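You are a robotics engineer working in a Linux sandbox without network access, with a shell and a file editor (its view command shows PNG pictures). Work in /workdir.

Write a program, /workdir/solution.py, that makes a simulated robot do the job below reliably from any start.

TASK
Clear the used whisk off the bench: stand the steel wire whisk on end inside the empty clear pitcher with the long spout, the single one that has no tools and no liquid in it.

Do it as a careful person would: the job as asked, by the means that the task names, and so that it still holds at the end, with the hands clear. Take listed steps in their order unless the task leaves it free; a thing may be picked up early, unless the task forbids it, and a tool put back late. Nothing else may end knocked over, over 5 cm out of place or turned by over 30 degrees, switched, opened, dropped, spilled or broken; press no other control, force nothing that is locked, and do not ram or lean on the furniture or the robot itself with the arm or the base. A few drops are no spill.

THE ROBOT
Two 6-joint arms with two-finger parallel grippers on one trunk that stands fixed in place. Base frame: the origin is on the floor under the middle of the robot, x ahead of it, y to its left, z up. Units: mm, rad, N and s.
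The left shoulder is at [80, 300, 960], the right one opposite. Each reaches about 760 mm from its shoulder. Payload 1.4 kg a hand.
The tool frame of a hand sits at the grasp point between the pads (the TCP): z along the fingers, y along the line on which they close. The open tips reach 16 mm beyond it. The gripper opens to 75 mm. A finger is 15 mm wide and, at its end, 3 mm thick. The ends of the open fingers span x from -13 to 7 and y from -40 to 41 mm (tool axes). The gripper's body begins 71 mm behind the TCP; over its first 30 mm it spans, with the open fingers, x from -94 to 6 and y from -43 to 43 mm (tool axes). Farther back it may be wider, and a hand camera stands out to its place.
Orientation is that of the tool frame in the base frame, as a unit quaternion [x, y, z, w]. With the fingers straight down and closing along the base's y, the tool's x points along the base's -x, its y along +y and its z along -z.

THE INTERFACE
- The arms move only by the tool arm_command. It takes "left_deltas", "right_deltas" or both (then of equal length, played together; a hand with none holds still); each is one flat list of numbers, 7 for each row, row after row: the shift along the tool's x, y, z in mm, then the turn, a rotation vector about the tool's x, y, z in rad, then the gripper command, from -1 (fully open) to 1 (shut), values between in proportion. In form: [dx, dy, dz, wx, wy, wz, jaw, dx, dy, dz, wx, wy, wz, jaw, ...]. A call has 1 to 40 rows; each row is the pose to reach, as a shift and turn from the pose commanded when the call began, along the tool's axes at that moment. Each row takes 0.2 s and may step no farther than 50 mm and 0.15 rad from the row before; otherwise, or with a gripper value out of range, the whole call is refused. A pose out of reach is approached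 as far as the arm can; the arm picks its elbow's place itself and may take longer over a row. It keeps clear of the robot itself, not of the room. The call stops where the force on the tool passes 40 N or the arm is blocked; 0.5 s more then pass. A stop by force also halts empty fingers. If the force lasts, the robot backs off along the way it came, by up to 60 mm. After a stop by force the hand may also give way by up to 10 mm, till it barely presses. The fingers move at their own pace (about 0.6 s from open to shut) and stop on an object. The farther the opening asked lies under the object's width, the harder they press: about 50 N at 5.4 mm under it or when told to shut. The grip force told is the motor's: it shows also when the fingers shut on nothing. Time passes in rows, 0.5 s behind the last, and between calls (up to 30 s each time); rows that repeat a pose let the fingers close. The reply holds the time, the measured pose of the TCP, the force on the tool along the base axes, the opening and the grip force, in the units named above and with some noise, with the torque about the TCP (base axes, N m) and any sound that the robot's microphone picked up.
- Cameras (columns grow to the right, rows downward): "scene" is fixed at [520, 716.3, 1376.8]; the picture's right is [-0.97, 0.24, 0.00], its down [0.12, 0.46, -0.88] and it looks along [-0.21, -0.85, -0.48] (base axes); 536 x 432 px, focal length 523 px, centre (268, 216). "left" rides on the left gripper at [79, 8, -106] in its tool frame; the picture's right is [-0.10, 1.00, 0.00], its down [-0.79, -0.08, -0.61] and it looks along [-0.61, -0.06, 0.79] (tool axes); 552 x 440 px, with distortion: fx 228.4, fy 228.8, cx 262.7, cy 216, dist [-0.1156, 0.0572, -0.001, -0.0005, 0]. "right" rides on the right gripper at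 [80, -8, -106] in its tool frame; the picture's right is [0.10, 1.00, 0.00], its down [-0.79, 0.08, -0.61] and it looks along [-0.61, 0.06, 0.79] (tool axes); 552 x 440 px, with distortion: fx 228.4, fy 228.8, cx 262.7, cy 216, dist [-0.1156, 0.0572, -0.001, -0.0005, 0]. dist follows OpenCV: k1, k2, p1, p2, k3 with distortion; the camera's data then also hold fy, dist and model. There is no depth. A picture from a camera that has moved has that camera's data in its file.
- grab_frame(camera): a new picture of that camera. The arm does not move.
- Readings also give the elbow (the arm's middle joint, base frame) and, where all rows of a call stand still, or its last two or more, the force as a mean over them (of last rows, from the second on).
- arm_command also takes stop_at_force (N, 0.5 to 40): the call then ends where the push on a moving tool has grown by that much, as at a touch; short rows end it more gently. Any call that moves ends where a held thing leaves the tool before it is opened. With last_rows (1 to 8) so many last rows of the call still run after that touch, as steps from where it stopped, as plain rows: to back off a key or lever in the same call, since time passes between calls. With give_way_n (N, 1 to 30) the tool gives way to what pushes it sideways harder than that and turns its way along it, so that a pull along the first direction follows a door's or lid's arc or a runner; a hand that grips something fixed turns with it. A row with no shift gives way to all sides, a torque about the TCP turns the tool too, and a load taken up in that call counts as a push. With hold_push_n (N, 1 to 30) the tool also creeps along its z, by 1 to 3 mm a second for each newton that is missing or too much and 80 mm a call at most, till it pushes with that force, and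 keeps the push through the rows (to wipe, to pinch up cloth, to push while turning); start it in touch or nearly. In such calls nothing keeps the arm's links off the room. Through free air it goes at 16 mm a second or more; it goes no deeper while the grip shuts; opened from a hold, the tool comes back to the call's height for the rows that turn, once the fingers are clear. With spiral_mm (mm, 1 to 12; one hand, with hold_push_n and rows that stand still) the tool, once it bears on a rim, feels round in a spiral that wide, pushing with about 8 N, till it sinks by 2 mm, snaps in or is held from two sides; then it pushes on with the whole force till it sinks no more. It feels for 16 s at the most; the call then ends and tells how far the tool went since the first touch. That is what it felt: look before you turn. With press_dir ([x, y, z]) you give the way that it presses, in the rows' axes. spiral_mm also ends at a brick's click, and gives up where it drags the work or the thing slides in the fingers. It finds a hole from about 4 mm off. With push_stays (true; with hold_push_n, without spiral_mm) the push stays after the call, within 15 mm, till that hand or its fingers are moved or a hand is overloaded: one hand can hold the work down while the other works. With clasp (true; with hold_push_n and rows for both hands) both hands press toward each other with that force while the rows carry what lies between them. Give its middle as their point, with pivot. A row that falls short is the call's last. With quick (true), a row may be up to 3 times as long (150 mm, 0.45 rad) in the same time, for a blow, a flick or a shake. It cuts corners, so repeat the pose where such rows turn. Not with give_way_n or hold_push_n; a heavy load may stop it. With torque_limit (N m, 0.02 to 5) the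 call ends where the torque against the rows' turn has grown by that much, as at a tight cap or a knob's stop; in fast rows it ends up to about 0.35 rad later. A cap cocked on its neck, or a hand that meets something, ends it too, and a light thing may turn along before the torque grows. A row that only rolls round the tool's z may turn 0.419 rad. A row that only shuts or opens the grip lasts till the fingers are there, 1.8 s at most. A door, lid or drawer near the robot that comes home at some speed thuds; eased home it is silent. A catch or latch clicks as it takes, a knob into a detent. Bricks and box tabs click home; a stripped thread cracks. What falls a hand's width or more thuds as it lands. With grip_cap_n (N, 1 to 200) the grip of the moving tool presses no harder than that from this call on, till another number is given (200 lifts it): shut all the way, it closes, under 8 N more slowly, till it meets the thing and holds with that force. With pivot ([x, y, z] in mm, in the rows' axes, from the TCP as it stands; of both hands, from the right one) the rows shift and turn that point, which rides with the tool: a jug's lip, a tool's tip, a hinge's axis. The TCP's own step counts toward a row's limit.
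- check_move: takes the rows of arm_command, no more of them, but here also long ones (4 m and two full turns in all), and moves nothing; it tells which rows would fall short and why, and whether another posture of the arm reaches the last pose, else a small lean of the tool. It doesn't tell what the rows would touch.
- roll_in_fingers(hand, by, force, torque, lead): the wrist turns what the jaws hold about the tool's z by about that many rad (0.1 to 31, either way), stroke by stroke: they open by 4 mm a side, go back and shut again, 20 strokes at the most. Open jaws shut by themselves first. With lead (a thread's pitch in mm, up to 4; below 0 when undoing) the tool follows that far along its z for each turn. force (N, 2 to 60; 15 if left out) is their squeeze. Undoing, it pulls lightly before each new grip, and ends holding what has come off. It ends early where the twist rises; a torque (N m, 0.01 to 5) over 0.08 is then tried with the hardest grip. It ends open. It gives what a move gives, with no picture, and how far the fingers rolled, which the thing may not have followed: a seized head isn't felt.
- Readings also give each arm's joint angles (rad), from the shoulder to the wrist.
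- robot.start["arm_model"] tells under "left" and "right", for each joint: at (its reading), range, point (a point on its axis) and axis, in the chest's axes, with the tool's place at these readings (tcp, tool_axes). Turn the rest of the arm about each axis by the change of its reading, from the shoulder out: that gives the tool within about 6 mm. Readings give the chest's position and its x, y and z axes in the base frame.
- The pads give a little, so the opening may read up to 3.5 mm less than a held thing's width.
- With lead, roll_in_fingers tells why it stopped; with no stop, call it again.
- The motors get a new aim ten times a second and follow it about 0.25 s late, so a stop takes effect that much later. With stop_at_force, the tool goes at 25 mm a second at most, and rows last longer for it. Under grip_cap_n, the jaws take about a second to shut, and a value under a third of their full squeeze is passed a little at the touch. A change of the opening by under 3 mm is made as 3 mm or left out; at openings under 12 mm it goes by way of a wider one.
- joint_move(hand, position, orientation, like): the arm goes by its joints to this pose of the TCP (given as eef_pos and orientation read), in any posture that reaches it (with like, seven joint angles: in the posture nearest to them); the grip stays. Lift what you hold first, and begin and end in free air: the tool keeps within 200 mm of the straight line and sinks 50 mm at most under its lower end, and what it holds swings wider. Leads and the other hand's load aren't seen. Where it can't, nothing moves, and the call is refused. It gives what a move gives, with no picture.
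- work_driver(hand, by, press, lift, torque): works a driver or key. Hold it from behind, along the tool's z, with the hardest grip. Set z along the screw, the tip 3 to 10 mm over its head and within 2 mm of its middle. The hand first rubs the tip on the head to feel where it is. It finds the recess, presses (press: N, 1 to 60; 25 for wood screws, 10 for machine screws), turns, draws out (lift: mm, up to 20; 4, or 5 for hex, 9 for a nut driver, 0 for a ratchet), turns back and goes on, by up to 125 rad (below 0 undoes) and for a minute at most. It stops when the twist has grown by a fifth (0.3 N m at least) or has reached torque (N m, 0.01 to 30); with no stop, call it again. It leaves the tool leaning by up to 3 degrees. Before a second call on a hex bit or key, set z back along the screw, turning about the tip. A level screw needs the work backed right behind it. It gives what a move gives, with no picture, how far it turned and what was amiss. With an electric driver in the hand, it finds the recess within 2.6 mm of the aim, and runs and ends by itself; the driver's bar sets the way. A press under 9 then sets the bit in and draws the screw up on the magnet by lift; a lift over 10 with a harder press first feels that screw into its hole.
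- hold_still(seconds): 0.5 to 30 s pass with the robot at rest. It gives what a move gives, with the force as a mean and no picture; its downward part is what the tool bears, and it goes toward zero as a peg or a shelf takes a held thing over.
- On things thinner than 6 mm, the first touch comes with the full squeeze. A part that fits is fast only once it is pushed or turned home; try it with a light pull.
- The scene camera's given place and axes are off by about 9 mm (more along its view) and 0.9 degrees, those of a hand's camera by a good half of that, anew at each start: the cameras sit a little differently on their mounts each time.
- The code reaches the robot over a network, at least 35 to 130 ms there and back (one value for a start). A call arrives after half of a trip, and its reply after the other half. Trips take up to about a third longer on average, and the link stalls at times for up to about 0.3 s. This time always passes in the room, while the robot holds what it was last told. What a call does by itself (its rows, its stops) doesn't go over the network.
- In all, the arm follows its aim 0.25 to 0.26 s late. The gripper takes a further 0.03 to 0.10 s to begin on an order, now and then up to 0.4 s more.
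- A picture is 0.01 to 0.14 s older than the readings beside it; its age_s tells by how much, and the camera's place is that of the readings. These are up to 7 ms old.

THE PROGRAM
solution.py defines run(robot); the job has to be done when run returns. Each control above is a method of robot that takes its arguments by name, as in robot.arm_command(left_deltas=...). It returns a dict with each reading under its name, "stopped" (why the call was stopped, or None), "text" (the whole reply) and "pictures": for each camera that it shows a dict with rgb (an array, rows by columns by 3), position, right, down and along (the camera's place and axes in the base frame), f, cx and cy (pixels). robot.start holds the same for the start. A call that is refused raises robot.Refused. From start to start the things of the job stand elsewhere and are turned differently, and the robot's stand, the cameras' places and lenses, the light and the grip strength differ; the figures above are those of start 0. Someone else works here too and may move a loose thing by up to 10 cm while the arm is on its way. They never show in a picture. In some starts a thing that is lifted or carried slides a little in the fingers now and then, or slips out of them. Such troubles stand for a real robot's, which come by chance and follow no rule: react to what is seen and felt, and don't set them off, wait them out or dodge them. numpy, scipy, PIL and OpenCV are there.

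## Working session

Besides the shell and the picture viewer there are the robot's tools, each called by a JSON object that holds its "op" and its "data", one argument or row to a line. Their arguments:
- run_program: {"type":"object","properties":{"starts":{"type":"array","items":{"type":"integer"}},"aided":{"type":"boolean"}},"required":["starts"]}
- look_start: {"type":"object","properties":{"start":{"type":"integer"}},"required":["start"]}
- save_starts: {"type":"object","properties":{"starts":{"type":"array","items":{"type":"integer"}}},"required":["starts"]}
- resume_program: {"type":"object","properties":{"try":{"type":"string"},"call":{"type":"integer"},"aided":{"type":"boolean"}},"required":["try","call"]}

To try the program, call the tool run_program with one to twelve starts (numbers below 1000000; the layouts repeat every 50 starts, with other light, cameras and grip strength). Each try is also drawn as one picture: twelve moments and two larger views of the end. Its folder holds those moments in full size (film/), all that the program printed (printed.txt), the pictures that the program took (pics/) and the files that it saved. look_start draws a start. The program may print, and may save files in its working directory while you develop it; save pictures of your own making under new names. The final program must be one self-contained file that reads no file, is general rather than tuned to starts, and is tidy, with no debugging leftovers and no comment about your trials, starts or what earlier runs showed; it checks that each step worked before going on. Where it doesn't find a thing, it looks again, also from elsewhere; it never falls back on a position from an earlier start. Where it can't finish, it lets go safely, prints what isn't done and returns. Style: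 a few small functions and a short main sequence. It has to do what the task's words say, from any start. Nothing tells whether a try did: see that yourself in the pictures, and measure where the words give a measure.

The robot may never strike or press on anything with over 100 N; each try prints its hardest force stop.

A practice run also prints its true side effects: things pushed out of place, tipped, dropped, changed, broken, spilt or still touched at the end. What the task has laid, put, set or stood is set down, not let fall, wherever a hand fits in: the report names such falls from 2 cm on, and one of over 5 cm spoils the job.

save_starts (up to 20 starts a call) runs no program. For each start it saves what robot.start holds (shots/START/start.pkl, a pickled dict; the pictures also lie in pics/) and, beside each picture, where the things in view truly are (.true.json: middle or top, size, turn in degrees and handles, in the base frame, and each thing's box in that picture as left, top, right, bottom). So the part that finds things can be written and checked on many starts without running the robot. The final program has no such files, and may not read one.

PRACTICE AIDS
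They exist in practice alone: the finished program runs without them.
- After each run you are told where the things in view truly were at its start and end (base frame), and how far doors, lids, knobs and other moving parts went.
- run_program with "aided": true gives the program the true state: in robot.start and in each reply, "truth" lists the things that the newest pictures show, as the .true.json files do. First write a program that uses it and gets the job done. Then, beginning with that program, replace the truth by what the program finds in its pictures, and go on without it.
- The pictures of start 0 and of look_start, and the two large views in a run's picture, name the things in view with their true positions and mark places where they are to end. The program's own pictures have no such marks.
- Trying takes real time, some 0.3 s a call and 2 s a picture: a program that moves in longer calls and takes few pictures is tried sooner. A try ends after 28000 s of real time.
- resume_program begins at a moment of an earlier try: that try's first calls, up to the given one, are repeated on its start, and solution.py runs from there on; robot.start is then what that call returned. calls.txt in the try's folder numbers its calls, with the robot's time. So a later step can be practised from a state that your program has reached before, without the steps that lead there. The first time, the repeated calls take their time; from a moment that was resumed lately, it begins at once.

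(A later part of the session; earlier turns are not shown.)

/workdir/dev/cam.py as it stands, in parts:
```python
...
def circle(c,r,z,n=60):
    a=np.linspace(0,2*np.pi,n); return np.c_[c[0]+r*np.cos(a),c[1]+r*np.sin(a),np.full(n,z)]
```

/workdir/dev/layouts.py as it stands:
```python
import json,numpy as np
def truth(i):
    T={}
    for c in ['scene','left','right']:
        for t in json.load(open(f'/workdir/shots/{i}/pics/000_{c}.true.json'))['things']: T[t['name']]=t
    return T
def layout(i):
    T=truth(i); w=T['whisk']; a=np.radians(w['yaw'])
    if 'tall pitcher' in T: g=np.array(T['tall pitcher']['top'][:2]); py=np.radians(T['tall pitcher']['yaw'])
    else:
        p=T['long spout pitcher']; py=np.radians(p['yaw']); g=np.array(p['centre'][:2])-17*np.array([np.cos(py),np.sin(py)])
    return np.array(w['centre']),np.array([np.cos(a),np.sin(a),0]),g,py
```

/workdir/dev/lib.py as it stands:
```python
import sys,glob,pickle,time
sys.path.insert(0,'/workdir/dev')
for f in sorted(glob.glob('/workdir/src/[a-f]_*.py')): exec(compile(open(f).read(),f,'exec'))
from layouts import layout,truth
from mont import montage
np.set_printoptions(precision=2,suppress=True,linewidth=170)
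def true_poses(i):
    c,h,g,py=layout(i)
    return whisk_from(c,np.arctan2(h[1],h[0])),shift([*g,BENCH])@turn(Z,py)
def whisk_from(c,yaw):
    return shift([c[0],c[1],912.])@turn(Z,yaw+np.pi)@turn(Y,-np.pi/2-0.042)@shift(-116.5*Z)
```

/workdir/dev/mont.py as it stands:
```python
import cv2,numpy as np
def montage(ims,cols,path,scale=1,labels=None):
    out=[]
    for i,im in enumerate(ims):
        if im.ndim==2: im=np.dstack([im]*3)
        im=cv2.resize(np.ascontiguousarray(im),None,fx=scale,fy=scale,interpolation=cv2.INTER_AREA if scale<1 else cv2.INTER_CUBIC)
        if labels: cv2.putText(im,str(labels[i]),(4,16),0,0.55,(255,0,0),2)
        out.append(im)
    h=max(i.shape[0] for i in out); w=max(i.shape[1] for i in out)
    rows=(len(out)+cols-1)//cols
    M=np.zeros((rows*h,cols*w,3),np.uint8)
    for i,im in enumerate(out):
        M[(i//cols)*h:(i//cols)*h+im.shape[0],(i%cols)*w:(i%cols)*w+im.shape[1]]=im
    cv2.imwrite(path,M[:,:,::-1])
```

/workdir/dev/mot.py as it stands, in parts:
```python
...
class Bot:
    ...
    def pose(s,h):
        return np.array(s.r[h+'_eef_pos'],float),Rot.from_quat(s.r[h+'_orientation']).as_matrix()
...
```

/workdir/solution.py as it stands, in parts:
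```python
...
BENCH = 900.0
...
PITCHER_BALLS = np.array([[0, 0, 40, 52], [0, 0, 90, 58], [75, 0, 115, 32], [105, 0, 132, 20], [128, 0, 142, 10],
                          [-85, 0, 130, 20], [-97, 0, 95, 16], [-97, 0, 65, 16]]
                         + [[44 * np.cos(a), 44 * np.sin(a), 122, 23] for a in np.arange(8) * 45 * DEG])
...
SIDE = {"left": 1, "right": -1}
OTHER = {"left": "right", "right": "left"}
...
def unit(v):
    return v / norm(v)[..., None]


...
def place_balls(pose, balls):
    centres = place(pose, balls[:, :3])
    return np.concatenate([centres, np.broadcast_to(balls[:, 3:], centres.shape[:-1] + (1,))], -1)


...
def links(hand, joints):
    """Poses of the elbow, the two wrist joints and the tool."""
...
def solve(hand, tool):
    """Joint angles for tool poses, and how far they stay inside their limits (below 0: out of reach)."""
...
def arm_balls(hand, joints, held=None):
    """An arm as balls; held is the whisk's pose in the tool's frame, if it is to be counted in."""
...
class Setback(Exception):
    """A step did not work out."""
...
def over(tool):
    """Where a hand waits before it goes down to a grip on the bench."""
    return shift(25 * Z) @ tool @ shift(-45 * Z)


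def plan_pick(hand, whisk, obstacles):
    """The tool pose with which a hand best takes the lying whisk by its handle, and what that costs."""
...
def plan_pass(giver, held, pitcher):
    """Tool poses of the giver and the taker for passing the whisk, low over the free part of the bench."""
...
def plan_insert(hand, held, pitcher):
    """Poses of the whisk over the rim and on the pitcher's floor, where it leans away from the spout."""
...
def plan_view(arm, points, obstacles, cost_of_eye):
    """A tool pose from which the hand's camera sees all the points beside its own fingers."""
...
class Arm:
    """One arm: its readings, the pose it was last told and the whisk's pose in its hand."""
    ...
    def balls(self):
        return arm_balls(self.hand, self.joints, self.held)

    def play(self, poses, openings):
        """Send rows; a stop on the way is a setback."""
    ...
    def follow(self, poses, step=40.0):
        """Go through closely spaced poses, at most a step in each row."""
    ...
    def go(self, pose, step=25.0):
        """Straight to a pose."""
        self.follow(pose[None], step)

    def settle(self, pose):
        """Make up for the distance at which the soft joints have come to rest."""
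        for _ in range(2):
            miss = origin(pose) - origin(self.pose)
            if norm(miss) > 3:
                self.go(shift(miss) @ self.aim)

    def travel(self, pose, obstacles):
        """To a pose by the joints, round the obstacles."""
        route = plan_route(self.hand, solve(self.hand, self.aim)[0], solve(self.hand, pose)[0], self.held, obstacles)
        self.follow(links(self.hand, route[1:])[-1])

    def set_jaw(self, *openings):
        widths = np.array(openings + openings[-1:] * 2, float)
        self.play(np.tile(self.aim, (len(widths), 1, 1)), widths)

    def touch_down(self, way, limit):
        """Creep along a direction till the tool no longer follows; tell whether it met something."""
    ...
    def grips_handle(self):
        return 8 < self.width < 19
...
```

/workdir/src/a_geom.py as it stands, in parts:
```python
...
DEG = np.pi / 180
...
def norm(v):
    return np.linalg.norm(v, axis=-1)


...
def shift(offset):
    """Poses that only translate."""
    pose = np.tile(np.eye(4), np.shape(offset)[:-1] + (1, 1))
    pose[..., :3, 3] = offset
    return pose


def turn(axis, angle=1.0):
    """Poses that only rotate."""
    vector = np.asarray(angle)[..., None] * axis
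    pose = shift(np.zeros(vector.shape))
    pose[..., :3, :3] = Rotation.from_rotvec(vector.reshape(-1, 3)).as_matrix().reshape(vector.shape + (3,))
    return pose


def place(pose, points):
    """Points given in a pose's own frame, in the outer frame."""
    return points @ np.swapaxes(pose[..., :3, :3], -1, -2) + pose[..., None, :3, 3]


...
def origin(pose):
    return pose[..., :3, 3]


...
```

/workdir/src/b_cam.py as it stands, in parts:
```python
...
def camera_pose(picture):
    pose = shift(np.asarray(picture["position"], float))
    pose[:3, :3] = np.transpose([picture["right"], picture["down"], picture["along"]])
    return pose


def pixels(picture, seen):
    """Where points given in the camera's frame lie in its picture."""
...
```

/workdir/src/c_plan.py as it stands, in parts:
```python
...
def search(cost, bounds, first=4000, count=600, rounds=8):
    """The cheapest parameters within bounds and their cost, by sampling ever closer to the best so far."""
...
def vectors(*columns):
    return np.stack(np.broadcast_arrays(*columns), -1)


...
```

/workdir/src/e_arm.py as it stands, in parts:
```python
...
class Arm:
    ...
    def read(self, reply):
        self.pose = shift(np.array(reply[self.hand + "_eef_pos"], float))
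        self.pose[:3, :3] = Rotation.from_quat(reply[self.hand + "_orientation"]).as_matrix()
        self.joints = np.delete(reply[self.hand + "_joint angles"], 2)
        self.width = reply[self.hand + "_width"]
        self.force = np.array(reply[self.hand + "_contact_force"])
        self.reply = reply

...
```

View /workdir/view/a.png

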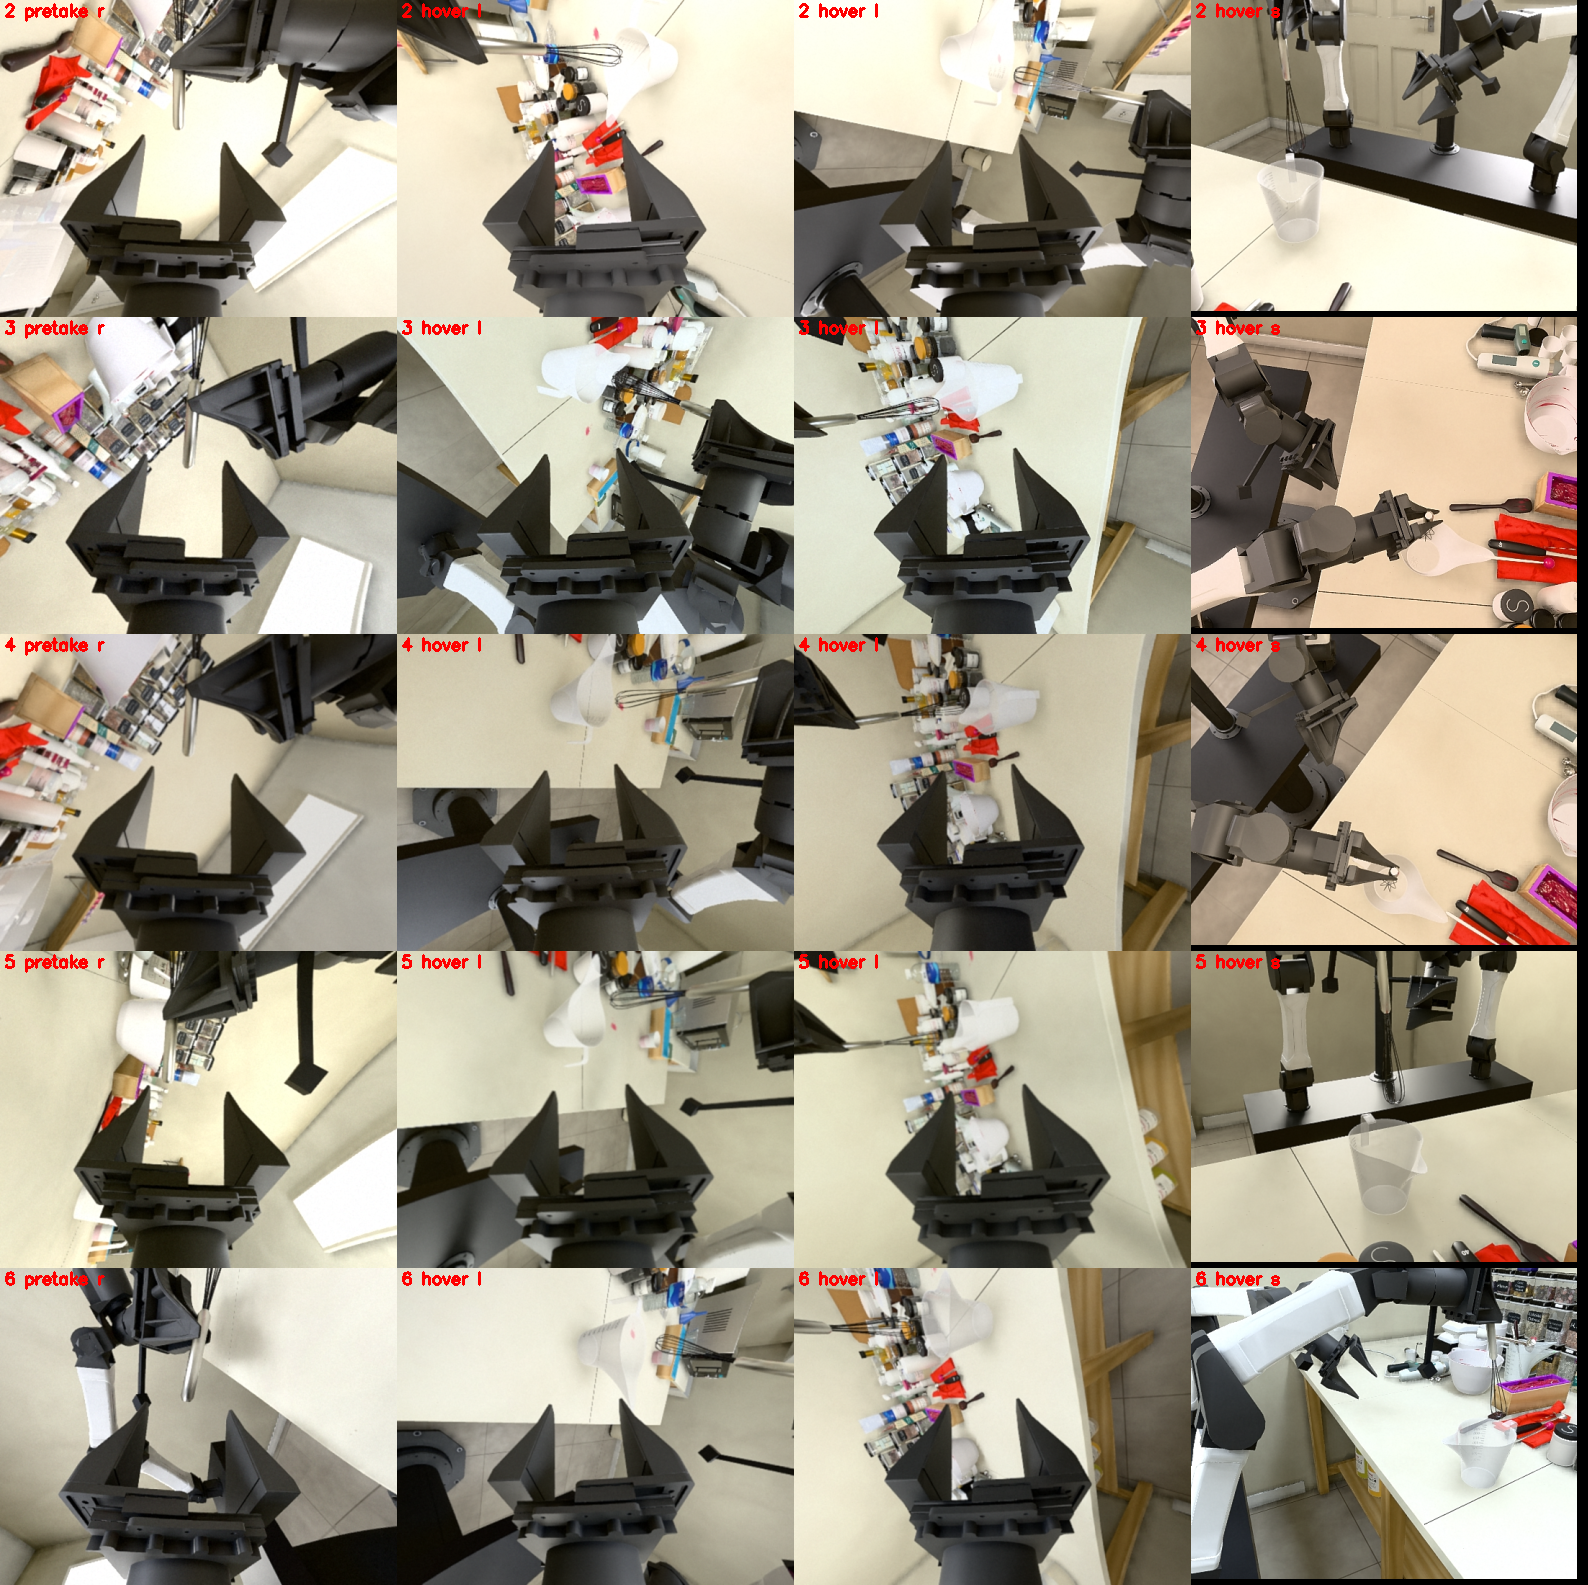

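```bash
cd /workdir; cat > dev/zoomp.py <<'E'
exec(open('/workdir/dev/lib.py').read())
def crop(pic,P,size=380,half=125):
    c=origin(P)+74*Z+P[:3,0]*17; C=np.linalg.inv(camera_pose(pic)); s=place(C,c[None])[0]; u,v=pixels(pic,s); r=half*pic['f']/s[2]
    k=size/(2*r); M=np.array([[k,0,size/2-k*u],[0,k,size/2-k*v]])
    return cv2.warpAffine(pic['rgb'],M,(size,size),flags=cv2.INTER_CUBIC),norm(s),r
def stretch(im):
    f=im.astype(float); m=np.percentile(f.reshape(-1,3),60,axis=0)
    return np.clip(150+(f-m)*2.5,0,255).astype(np.uint8)
if __name__=='__main__':
    L=[]
    for i in range(60):
        st=pickle.load(open(f'shots/{i}/start.pkl','rb')); W,P=true_poses(i)
        pic=st['pictures']['scene']; im,d,r=crop(pic,P); L.append((-r,i,im))
    L.sort(key=lambda t:t[0])
    montage([stretch(t[2]) for t in L[:16]],4,'view/a.png',1,[t[1] for t in L[:16]])
E
python dev/zoomp.py
```

```text
(no output)
```

View /workdir/view/a.png

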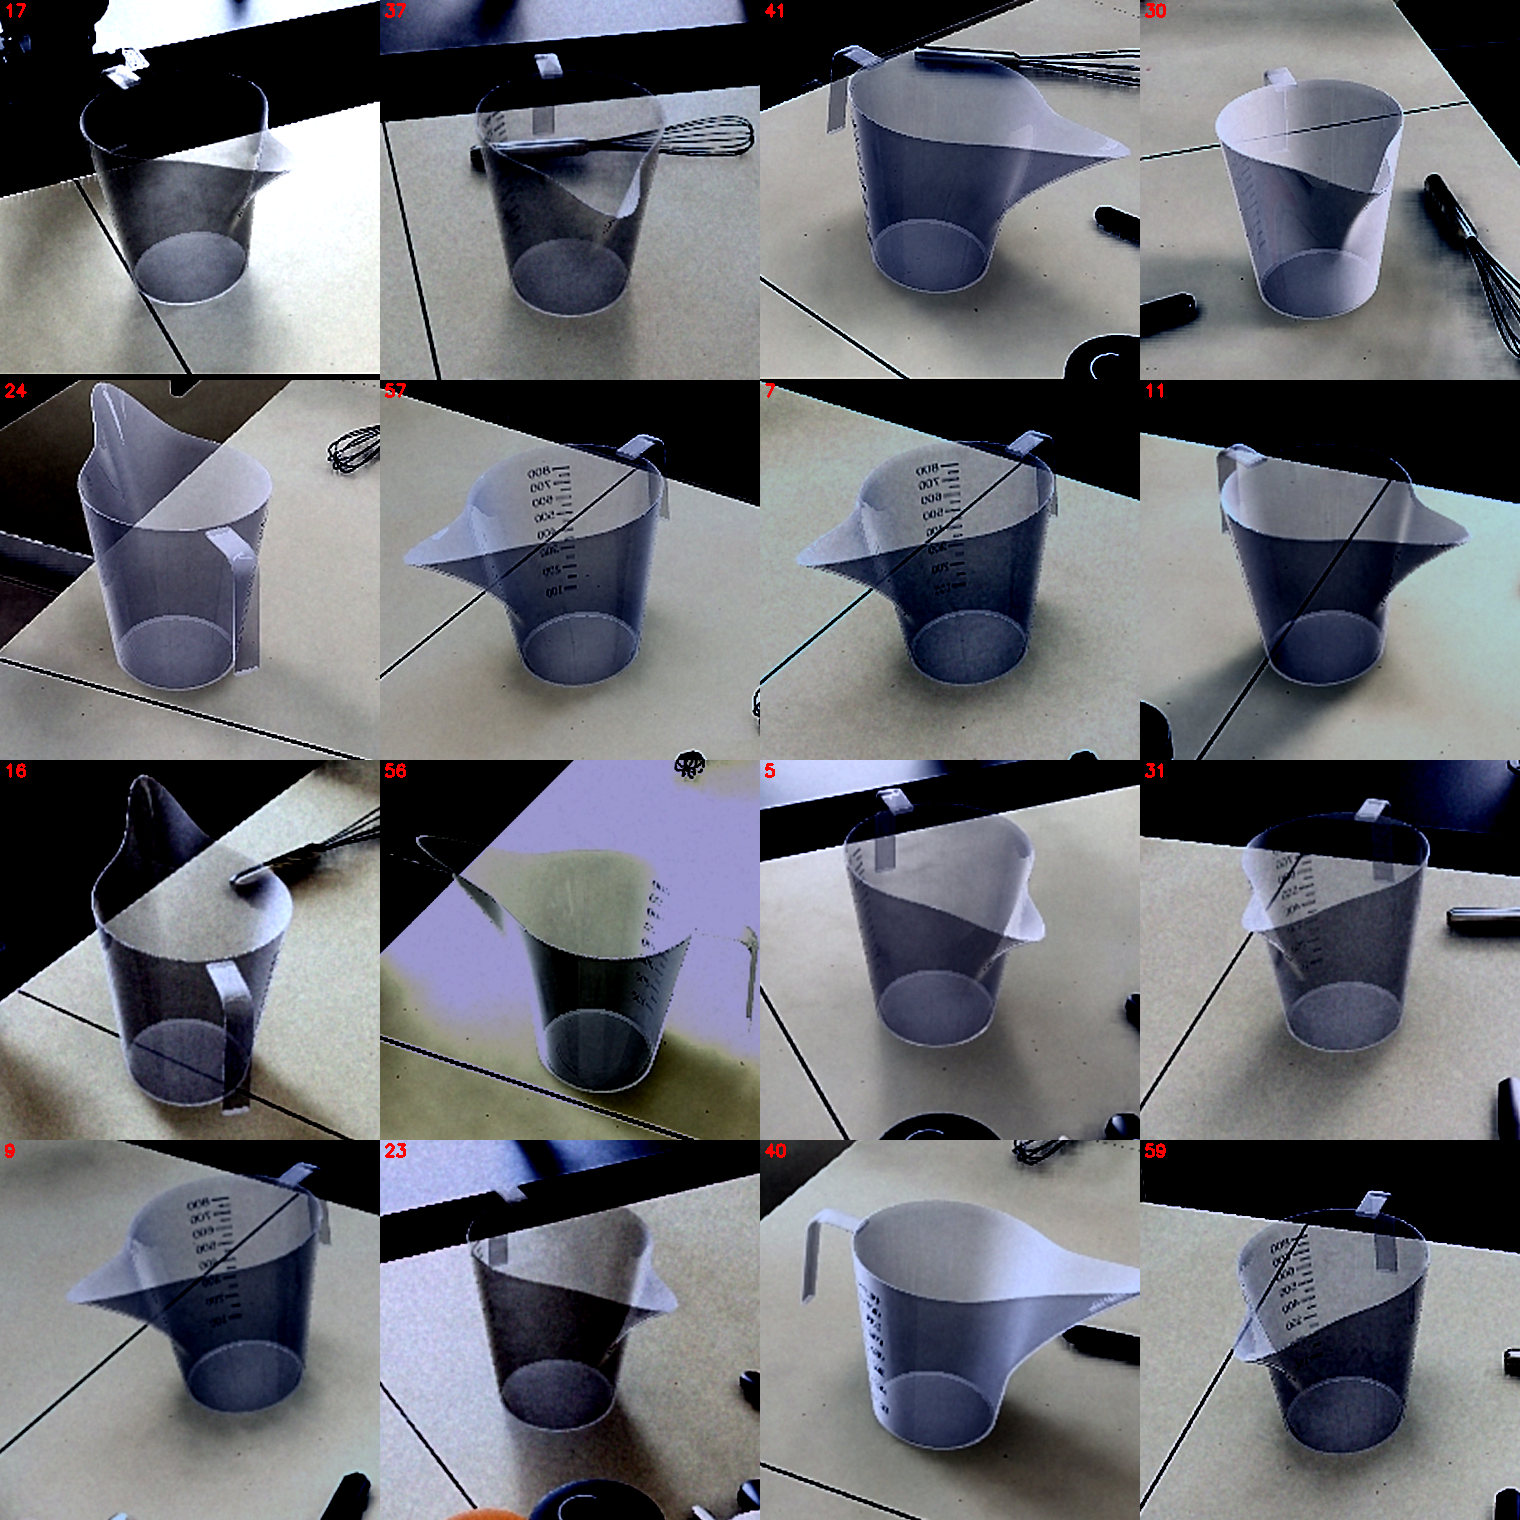

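```bash
cd /workdir; cat > dev/fitshape.py <<'E'
exec(open('/workdir/dev/lib.py').read())
from scipy.optimize import minimize
from scipy.interpolate import PchipInterpolator as PI
def field(rgb,fine=0.8,wide=3.0):
    f=rgb.astype(np.float32); im=np.dstack([f.mean(2),1.5*(f[...,2]-f[...,:2].mean(2))]); im=cv2.GaussianBlur(im,(0,0),0.8)
    gx,gy=cv2.Sobel(im,-1,1,0,scale=1/8),cv2.Sobel(im,-1,0,1,scale=1/8)
    e=(gx*gx+gy*gy).sum(2); J=np.dstack([(gx*gx-gy*gy).sum(2),2*(gx*gy).sum(2)])
    ew=cv2.GaussianBlur(e,(0,0),wide); n=max(np.percentile(ew,25),0.1)
    return cv2.GaussianBlur(J/(0.5*(ew+cv2.GaussianBlur(e,(0,0),1))+2*n)[...,None],(0,0),fine)
def along(F,uv):
    d=np.diff(uv,axis=-2); m=(uv[...,1:,:]+uv[...,:-1,:])/2; L=norm(d)+1e-6
    s=cv2.remap(F,m.reshape(-1,m.shape[-2],2).astype(np.float32),None,cv2.INTER_LINEAR).reshape(m.shape)
    return -(s[...,0]*(d[...,0]**2-d[...,1]**2)+s[...,1]*2*d[...,0]*d[...,1])/L,L
PH=np.array([0,2.5,5,10,17,26,38,55,75,120,180])*DEG
names='rb zb'.split()+['r%d'%i for i in range(len(PH))]+['z%d'%i for i in range(len(PH))]+'rs hw hx0 hz0 hx1 hz1 hx2 hz2 hx3 hz3'.split()
s0=np.r_[41,2,[135,132,124,106,88,74,65,60,58,58,58],[148,148,147,145,143,141,140,140,140,140,140],58,7.5,-58,138,-88,138,-98,125,-100,62]
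def curves(s,eye):
    n=len(PH); rb,zb=s[:2]; r=s[2:2+n]; z=s[2+n:2+2*n]; rs,hw=s[2+2*n:4+2*n]; H=s[4+2*n:].reshape(4,2)
    ph=np.interp(np.linspace(0,n-1,81),np.arange(n),PH); ph=np.r_[-ph[::-1],ph[1:]]
    R,Zz=PI(PH,r)(abs(ph)),PI(PH,z)(abs(ph)); out=[np.c_[R*np.cos(ph),R*np.sin(ph),Zz]]
    a=np.linspace(0,2*np.pi,60); out.append(np.c_[rb*np.cos(a),rb*np.sin(a),0*a+zb])
    t=np.linspace(0.03,0.97,25); rad=rb+(rs-rb)*t; c=(rb+(rs-rb)*eye[2]/140)/norm(eye[:2])
    if c<1:
        for g in(-1,1):
            th=np.arctan2(eye[1],eye[0])+g*np.arccos(c); k=25 if np.cos(th)<0.5 else 12
            out.append(np.c_[rad*np.cos(th),rad*np.sin(th),t*140][:k])
    u=np.r_[np.linspace(0,2,12),np.linspace(2.05,3,14)]
    for g in(-1,1): out.append(np.c_[np.interp(u,range(4),H[:,0]),0*u+g*hw,np.interp(u,range(4),H[:,1])])
    return out
def cams(pic,w): return camera_pose(pic)@turn(w[...,:3])@shift(w[...,3:])
def score(v,s,w):
    pic,P,F=v; T=np.linalg.inv(cams(pic,w))@P; eye=place(np.linalg.inv(P),np.array([pic['position']]))[0]
    S=L=0
    for c in curves(s,eye):
        a,l=along(F,pixels(pic,place(T,c))); S=S+a.sum(-1); L=L+l.sum(-1)
    return S/L
if __name__=='__main__':
    V=[];Wn=[]
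    for i in range(60):
        pic=pickle.load(open(f'shots/{i}/start.pkl','rb'))['pictures']['scene']; P=true_poses(i)[1]
        v=(pic,P,field(pic['rgb'],2.0))
        sig=np.array([.012]*3+[5,5,8])
        w,c=search(lambda*p:-score(v,s0,vectors(*p))+0.003*((vectors(*p)/sig)**2).sum(-1),np.c_[-2.5*sig,2.5*sig],first=1500,count=150,rounds=7)
        V.append((pic,P,field(pic['rgb'])));Wn.append(w);print(i,round(-c,2),end='; ')
    pickle.dump(Wn,open('/tmp/Wn.pkl','wb'))
    keep=[i for i in range(60) if score(V[i],s0,Wn[i][None])[0]>0.15]; print(len(keep))
    s=s0.astype(float)
    for it in range(4):
        for i in keep:
            w0=Wn[i];b=sig*0.25
            Wn[i],c=search(lambda*p:-score(V[i],s,vectors(*p))+0.003*((vectors(*p)/sig)**2).sum(-1),np.c_[w0-b,w0+b],first=300,count=100,rounds=6)
        tot=lambda s:np.mean([score(V[i],s,Wn[i][None])[0] for i in keep]); best=tot(s)
        for k in range(len(s)):
            for st in ([3,-3,1,-1] if it<2 else [1,-1,.4,-.4]):
                while True:
                    t=s.copy();t[k]+=st;x=tot(t)
                    if x<=best: break
                    s,best=t,x
        print(it,best,dict(zip(names,s.round(1).tolist())),flush=True)
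    pickle.dump((s,Wn,keep),open('/tmp/shape.pkl','wb'))
E
time python dev/fitshape.py
```

```text
0 0.43; 1 0.54; 2 0.5; 3 0.77; 4 0.77; 5 0.58; 6 0.46; 7 0.55; 8 0.49; 9 0.57; 10 0.7; 11 0.55; 12 0.27; 13 0.59; 14 0.53; 15 0.44; 16 0.48; 17 0.43; 18 0.66; 19 0.61; 20 0.6; 21 0.48; 22 0.48; 23 0.45; 24 0.6; 25 0.64; 26 0.68; 27 0.52; 28 0.45; 29 0.71; 30 0.51; 31 0.49; 32 0.51; 33 0.55; 34 0.52; 35 0.55; 36 0.24; 37 0.49; 38 0.57; 39 0.76; 40 0.64; 41 0.58; 42 0.55; 43 0.63; 44 0.57; 45 0.52; 46 0.66; 47 0.65; 48 0.64; 49 0.67; 50 0.63; 51 0.67; 52 0.52; 53 0.58; 54 0.63; 55 0.65; 56 0.41; 57 0.59; 58 0.51; 59 0.54; 60
0 0.9482826307156885 {'rb': 40.0, 'zb': 4.0, 'r0': 135.0, 'r1': 132.0, 'r2': 124.0, 'r3': 105.0, 'r4': 85.0, 'r5': 72.0, 'r6': 65.0, 'r7': 62.0, 'r8': 61.0, 'r9': 58.0, 'r10': 58.0, 'z0': 150.0, 'z1': 150.0, 'z2': 149.0, 'z3': 145.0, 'z4': 141.0, 'z5': 138.0, 'z6': 136.0, 'z7': 135.0, 'z8': 136.0, 'z9': 138.0, 'z10': 137.0, 'rs': 60.0, 'hw': 7.5, 'hx0': -68.0, 'hz0': 135.0, 'hx1': -86.0, 'hz1': 136.0, 'hx2': -95.0, 'hz2': 125.0, 'hx3': -100.0, 'hz3': 120.0}
1 1.029899409820284 {'rb': 40.0, 'zb': 4.0, 'r0': 135.0, 'r1': 132.0, 'r2': 124.0, 'r3': 105.0, 'r4': 84.0, 'r5': 72.0, 'r6': 65.0, 'r7': 62.0, 'r8': 61.0, 'r9': 59.0, 'r10': 58.0, 'z0': 151.0, 'z1': 151.0, 'z2': 150.0, 'z3': 145.0, 'z4': 140.0, 'z5': 138.0, 'z6': 136.0, 'z7': 136.0, 'z8': 136.0, 'z9': 137.0, 'z10': 136.0, 'rs': 61.0, 'hw': 8.5, 'hx0': -68.0, 'hz0': 134.0, 'hx1': -85.0, 'hz1': 134.0, 'hx2': -97.0, 'hz2': 125.0, 'hx3': -98.0, 'hz3': 124.0}
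2 1.0552510978392902 {'rb': 40.0, 'zb': 4.4, 'r0': 134.6, 'r1': 132.0, 'r2': 124.6, 'r3': 104.6, 'r4': 84.0, 'r5': 72.0, 'r6': 65.4, 'r7': 62.6, 'r8': 61.4, 'r9': 59.4, 'r10': 58.4, 'z0': 151.6, 'z1': 151.4, 'z2': 149.6, 'z3': 145.4, 'z4': 140.4, 'z5': 137.6, 'z6': 136.0, 'z7': 135.6, 'z8': 135.6, 'z9': 136.6, 'z10': 135.6, 'rs': 61.0, 'hw': 8.1, 'hx0': -66.0, 'hz0': 133.6, 'hx1': -87.6, 'hz1': 133.6, 'hx2': -97.4, 'hz2': 125.0, 'hx3': -97.6, 'hz3': 124.6}
3 1.0680596559878608 {'rb': 40.0, 'zb': 4.4, 'r0': 134.6, 'r1': 132.0, 'r2': 124.6, 'r3': 105.0, 'r4': 84.0, 'r5': 71.6, 'r6': 65.4, 'r7': 62.6, 'r8': 61.4, 'r9': 59.4, 'r10': 58.4, 'z0': 151.6, 'z1': 151.0, 'z2': 149.6, 'z3': 145.4, 'z4': 140.4, 'z5': 137.6, 'z6': 136.0, 'z7': 135.6, 'z8': 135.6, 'z9': 136.6, 'z10': 135.6, 'rs': 61.0, 'hw': 8.1, 'hx0': -66.0, 'hz0': 133.6, 'hx1': -87.6, 'hz1': 133.2, 'hx2': -97.4, 'hz2': 125.0, 'hx3': -97.6, 'hz3': 124.6}
real	0m48.057s
user	0m47.713s
sys	0m0.396s
```

```bash
cd /workdir; cat > dev/ovl.py <<'E'
exec(open('/workdir/dev/fitshape.py').read().split("if __name__")[0])
s,Wn,keep=pickle.load(open('/tmp/shape.pkl','rb')); s[-2:]=[-101,62]
ims=[]
for i in [41,24,57,40,16,3,4,56,10]:
    pic=pickle.load(open(f'shots/{i}/start.pkl','rb'))['pictures']['scene']; P=true_poses(i)[1]
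    T=np.linalg.inv(cams(pic,Wn[i]))@P; eye=place(np.linalg.inv(P),np.array([pic['position']]))[0]
    c=place(T,np.array([[17,0,74.]]))[0];u,v=pixels(pic,c);size=500;k=size/(2*135*pic['f']/c[2])
    im=cv2.warpAffine(pic['rgb'],np.array([[k,0,size/2-k*u],[0,k,size/2-k*v]]),(size,size),flags=cv2.INTER_CUBIC).astype(float)
    im=np.clip(170+(im-np.percentile(im.reshape(-1,3),60,axis=0))*2,0,255).astype(np.uint8)
    for cu in curves(s,eye):
        for p in (pixels(pic,place(T,cu))-[u,v])[::2]*k+size/2: cv2.circle(im,tuple(p.round().astype(int).tolist()),1,(255,0,0),-1)
    ims.append(im)
montage(ims,3,'view/a.png'); print(np.mean(Wn,0),np.std(Wn,0))
E
python dev/ovl.py
```

```text
[ 0.   -0.    0.    1.   -2.98 -8.85] [0.01 0.01 0.01 3.57 4.04 8.12]
```

View /workdir/view/a.png

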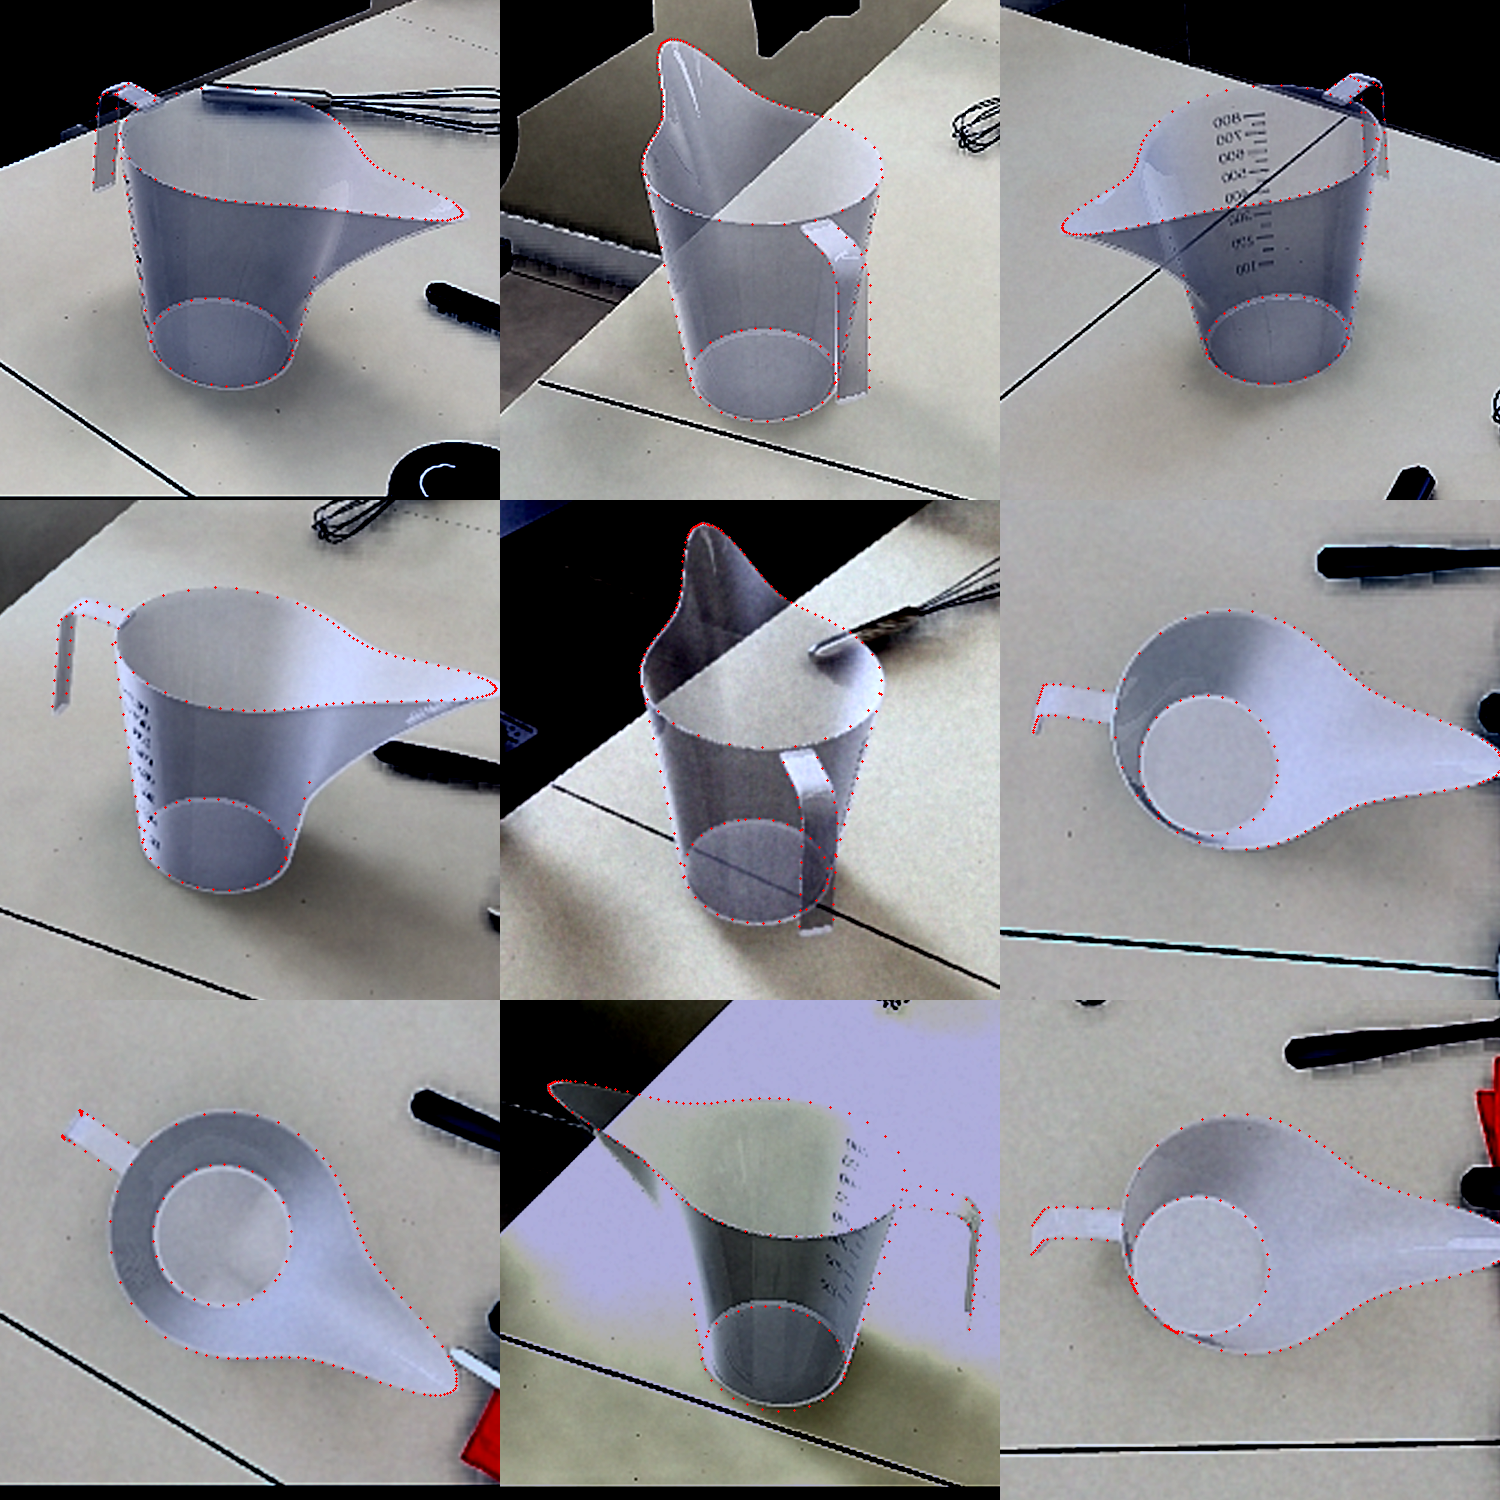

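```bash
cd /workdir; python dev/t_route.py | awk '{print $1,$2,$3,$4,$5,$6,$7}' | tr '\n' ';'; cat > dev/aided.py <<'E'
import pickle
np.set_printoptions(precision=2,suppress=True,linewidth=170)
LOG=[];TR=open('trace.txt','w') if __name__!='solution_check' else None
LAST={}
def say(*a): print(*a);print(*a,file=TR,flush=True)
def tr(r,name): return next((t for t in r.get('truth',[]) if t['name']==name),None)
def TRACE(a):
    w=tr(a.reply,'whisk');p=tr(a.reply,'tall pitcher') or tr(a.reply,'long spout pitcher')
    e=w and a.held is not None and (place(np.linalg.inv(a.pose@a.held),np.array([w['centre']]))[0]-116.5*Z).round(1)
    LAST['e']=e
    print('%.1f'%a.reply['clock'],a.hand[0],origin(a.pose).round(),'err',(origin(a.pose)-origin(a.aim)).round(),'F',a.force.round(),'w',a.width,a.reply['stopped'] or '',w and (w['centre'],w['yaw'],w['foot_top_z']),e,p and (p.get('top') or p['centre'])[:2],file=TR,flush=True)
def look(robot,arms,cam,tag):
    r=robot.grab_frame(camera=cam)
    LOG.append(dict(cam=cam,tag=tag,pic=r['pictures'][cam],truth=r.get('truth'),pose={h:a.pose for h,a in arms.items()},joints={h:a.joints for h,a in arms.items()},held={h:a.held for h,a in arms.items()},width={h:a.width for h,a in arms.items()}))
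    print('look',cam,tag,file=TR)
    return r
def true_whisk(r):
    w=tr(r,'whisk')
    if w is None: return None
    c=w['centre']
    return shift([c[0],c[1],912.])@turn(Z,w['yaw']*DEG+np.pi)@turn(Y,-np.pi/2-0.042)@shift(-116.5*Z)
def true_pitcher(r):
    g=tr(r,'tall pitcher')
    if g: return shift([*g['top'][:2],BENCH])@turn(Z,g['yaw']*DEG)
    g=tr(r,'long spout pitcher')
    return g and shift([*g['centre'][:2],BENCH])@turn(Z,g['yaw']*DEG)@shift(-17*X)
def facing(p,heading,pitch): return shift(np.array(p,float))@turn(Z,heading*DEG)@turn(Y,(180-pitch)*DEG)
def run(robot):
    arms={h:Arm(robot,h) for h in SIDE}
    for k in range(3):
        try: main(robot,arms);break
        except Setback as e:
            say('SETBACK',e)
            for a in arms.values(): a.held=None;a.set_jaw(75)
            look(robot,arms,'scene','setback')
    pickle.dump(LOG,open('log.pkl','wb'))
def main(robot,arms):
    L,R=arms['left'],arms['right']
    for a in arms.values():
        if origin(a.pose)[2]<1000: a.go(shift([-20,0,1010-origin(a.pose)[2]])@a.aim)
        s=SIDE[a.hand]
        a.follow(links(a.hand,np.linspace(solve(a.hand,a.aim)[0],solve(a.hand,facing([290,250*s,1140],-15*s,32))[0],10))[-1])
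    rs=[look(robot,arms,c,'survey') for c in('scene','left','right')]
    W=next(x for x in map(true_whisk,rs) if x is not None);P=next(x for x in map(true_pitcher,rs) if x is not None)
    obst=lambda a:np.concatenate([place_balls(P,PITCHER_BALLS),arms[OTHER[a.hand]].balls()])
    c={h:plan_pick(h,W,obst(arms[h])) for h in arms};h='left' if c['left'][1]<c['right'][1]+5 else 'right';T=c[h][0];a=arms[h];b=arms[OTHER[h]]
    say('PICK',h,round(np.degrees(np.arcsin(-(np.linalg.inv(W)@T)[2,2]))),round(np.degrees(np.arcsin(T[2,1]))))
    a.opening=60.;a.travel(over(T),obst(a));r=look(robot,arms,h,'pregrasp')
    W2=true_whisk(r)
    if W2 is not None and norm(origin(W2)-origin(W))>3:
        say('MOVED',origin(W2)-origin(W));W=W2;T,_=plan_pick(h,W,obst(a));a.travel(over(T),obst(a));look(robot,arms,h,'pregrasp')
    lift=22*abs(T[2,1])
    a.go(shift((14+lift)*Z)@T);a.settle(shift((14+lift)*Z)@T)
    t=a.touch_down(-Z,40);dz=origin(a.pose)[2]-origin(T)[2]-lift
    n=4;a.play(shift(-np.linspace(0.4,1,n+2)[:,None]*lift*Z)@a.aim,np.array([48,36,24,12,0,0.]))
    a.set_jaw(0)
    if not a.grips_handle(): raise Setback('no grip %s'%a.width)
    a.held=np.linalg.inv(T)@W
    a.go(over(T));look(robot,arms,h,'lifted');say('touch',t,dz.round(),'inhand',LAST['e'])
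    while True:
        give,take=plan_pass(a.hand,a.held,P)
        a.travel(give,obst(a));a.settle(give);e=LAST['e'];look(robot,arms,a.hand,'give')
        take=a.pose@np.linalg.inv(give)@take
        b.opening=72.;b.travel(take@shift(-70*Z),np.concatenate([place_balls(P,PITCHER_BALLS),a.balls()]))
        look(robot,arms,b.hand,'pretake')
        b.go(take);b.settle(take);look(robot,arms,b.hand,'take');p0=origin(b.pose)
        b.set_jaw(30,0,0)
        say('PASS give',e,'pull',(b.pose[:3,:3].T@(origin(b.pose)-p0)).round(),b.width)
        if not b.grips_handle(): raise Setback('no take')
        b.held=np.linalg.inv(take)@(a.pose@a.held)
        a.held=None;a.set_jaw(40,60);a.go(a.aim@shift(-70*Z))
        a,b=b,a
        try: hover,end=plan_insert(a.hand,a.held,P);break
        except Setback: pass
    b.travel(facing([290,250*SIDE[b.hand],1140],-15*SIDE[b.hand],32),obst(b));look(robot,arms,a.hand,'taken')
    r=look(robot,arms,'scene','ref');P2=true_pitcher(r);eye=np.array(r['pictures']['scene']['position'])
    if P2 is not None and norm(origin(P2)-origin(P))>3: say('PMOVED',origin(P2)-origin(P));P=P2;hover,end=plan_insert(a.hand,a.held,P)
    pts=np.concatenate([place(P,np.array([[x,y,z] for x in(-65,65) for y in (-65,65) for z in (0,148)])),place(hover,np.array([[0,0,160.]]))])
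    inv=np.linalg.inv(a.held)
    c=origin(hover)
    f=lambda e:norm(e-c)/100-3*unit(e-c)[:,2]+3*(unit(e-c)@unit(eye-c))**2
    later=np.concatenate([arm_balls(a.hand,solve(a.hand,w@inv)[0],a.held) for w in(hover,end)])
    ahead=shift(-60*unit(origin(P)-[60,300*SIDE[a.hand],900])+20*Z)
    a.travel(hover@inv,obst(a));a.settle(hover@inv);e=LAST['e'];look(robot,arms,'scene','hover')
    b.travel(plan_view(b,pts,np.r_[obst(b),later],f),obst(b));b.set_jaw(b.opening)
    r=look(robot,arms,b.hand,'hover');P2=true_pitcher(r)
    a.go(ahead@a.aim);look(robot,arms,b.hand,'aside');look(robot,arms,'scene','aside')
    if P2 is not None and norm(origin(P2)-origin(P))>3: say('PMOVED2',origin(P2)-origin(P));P=P2;hover,end=plan_insert(a.hand,a.held,P)
    a.go(hover@inv);a.settle(hover@inv)
    a.go(shift(30*Z)@end@inv)
    t=a.touch_down(-Z,80);say('INSERT',e,LAST['e'],t,(origin(a.pose@a.held)-origin(P)).round())
    look(robot,arms,b.hand,'down')
    a.go(shift(6*Z)@a.aim);a.held=None;a.set_jaw(14,17,20,24,30,40,55)
    a.go(shift(20*Z)@a.aim@shift(-70*Z));a.set_jaw(*[55]*5)
    r=look(robot,arms,b.hand,'end');look(robot,arms,'scene','end')
E
cat src/[a-f]_*.py dev/aided.py > solution.py
```

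```text
0 c1/23 sl-17 le 4 +1 [;1 c1/4 sl 24 le -2 -1;2 c0/7 sl 4 le 0 -1;3 c1/99 sl-25 le -4 +1 [;4 c2/99 sl-34 le 0 +1 [;5 c0/4 sl -9 le 5 -1;6 c2/99 sl 8 le 13 -1;7 c0/6 sl 2 le 0 -1;8 c1/99 sl-28 le 0 +1 [;9 c0/12 sl-14 le 3 +1 [;10 c0/8 sl 0 le 0 -1;11 c0/2 sl -9 le 0 -1;12 c2/6 sl-36 le -1 +1 [;13 c1/99 sl-18 le -1 +1 [;14 c1/14 sl-15 le -3 +1 [;15 c1/23 sl-16 le 0 -1 [;16 c4/7 sl -5 le-18 -1 [;17 c0/99 sl 14 le 2 -1;18 c2/99 sl-25 le -6 +1 [;19 c0/3 sl 4 le 0 -1;20 c3/2 sl-35 le 7 +1 [;21 c0/99 sl-11 le 0 -1 [;22 c1/99 sl -5 le 11 -1;23 c0/9 sl 10 le 1 -1;24 c10/99 sl -5 le 30 -1;25 c0/18 sl 0 le 0 -1;26 c0/99 sl 0 le 3 -1;27 c0/99 sl 8 le 3 -1;28 c1/17 sl-20 le 3 +1 [;29 c1/99 sl-21 le 0 +1 [;30 c9/9 sl 6 le 17 +1;31 c1/3 sl-20 le 0 +1 [;32 c2/6 sl-20 le -9 -1 [;33 c0/15 sl 5 le 2 -1;34 c0/12 sl 3 le 0 -1;35 c0/2 sl 12 le 3 -1;36 c0/99 sl 8 le 1 -1;37 c9/16 sl-27 le -2 -1 [;38 c4/99 sl-41 le-10 +1 [ 578.;39 c0/1 sl 3 le 0 -1;40 c2/99 sl-21 le 3 -1 [;41 c1/0 sl 6 le -6 -1;42 c0/5 sl 0 le 0 -1;43 c0/1 sl 0 le 0 -1;44 c4/99 sl-42 le 11 +1 [;45 c1/26 sl-11 le -6 -1 [;46 c1/2 sl-18 le -7 -1 [;47 c0/99 sl 0 le 0 -1;48 c0/6 sl 3 le 0 -1;49 c0/1 sl 7 le 0 -1;
```

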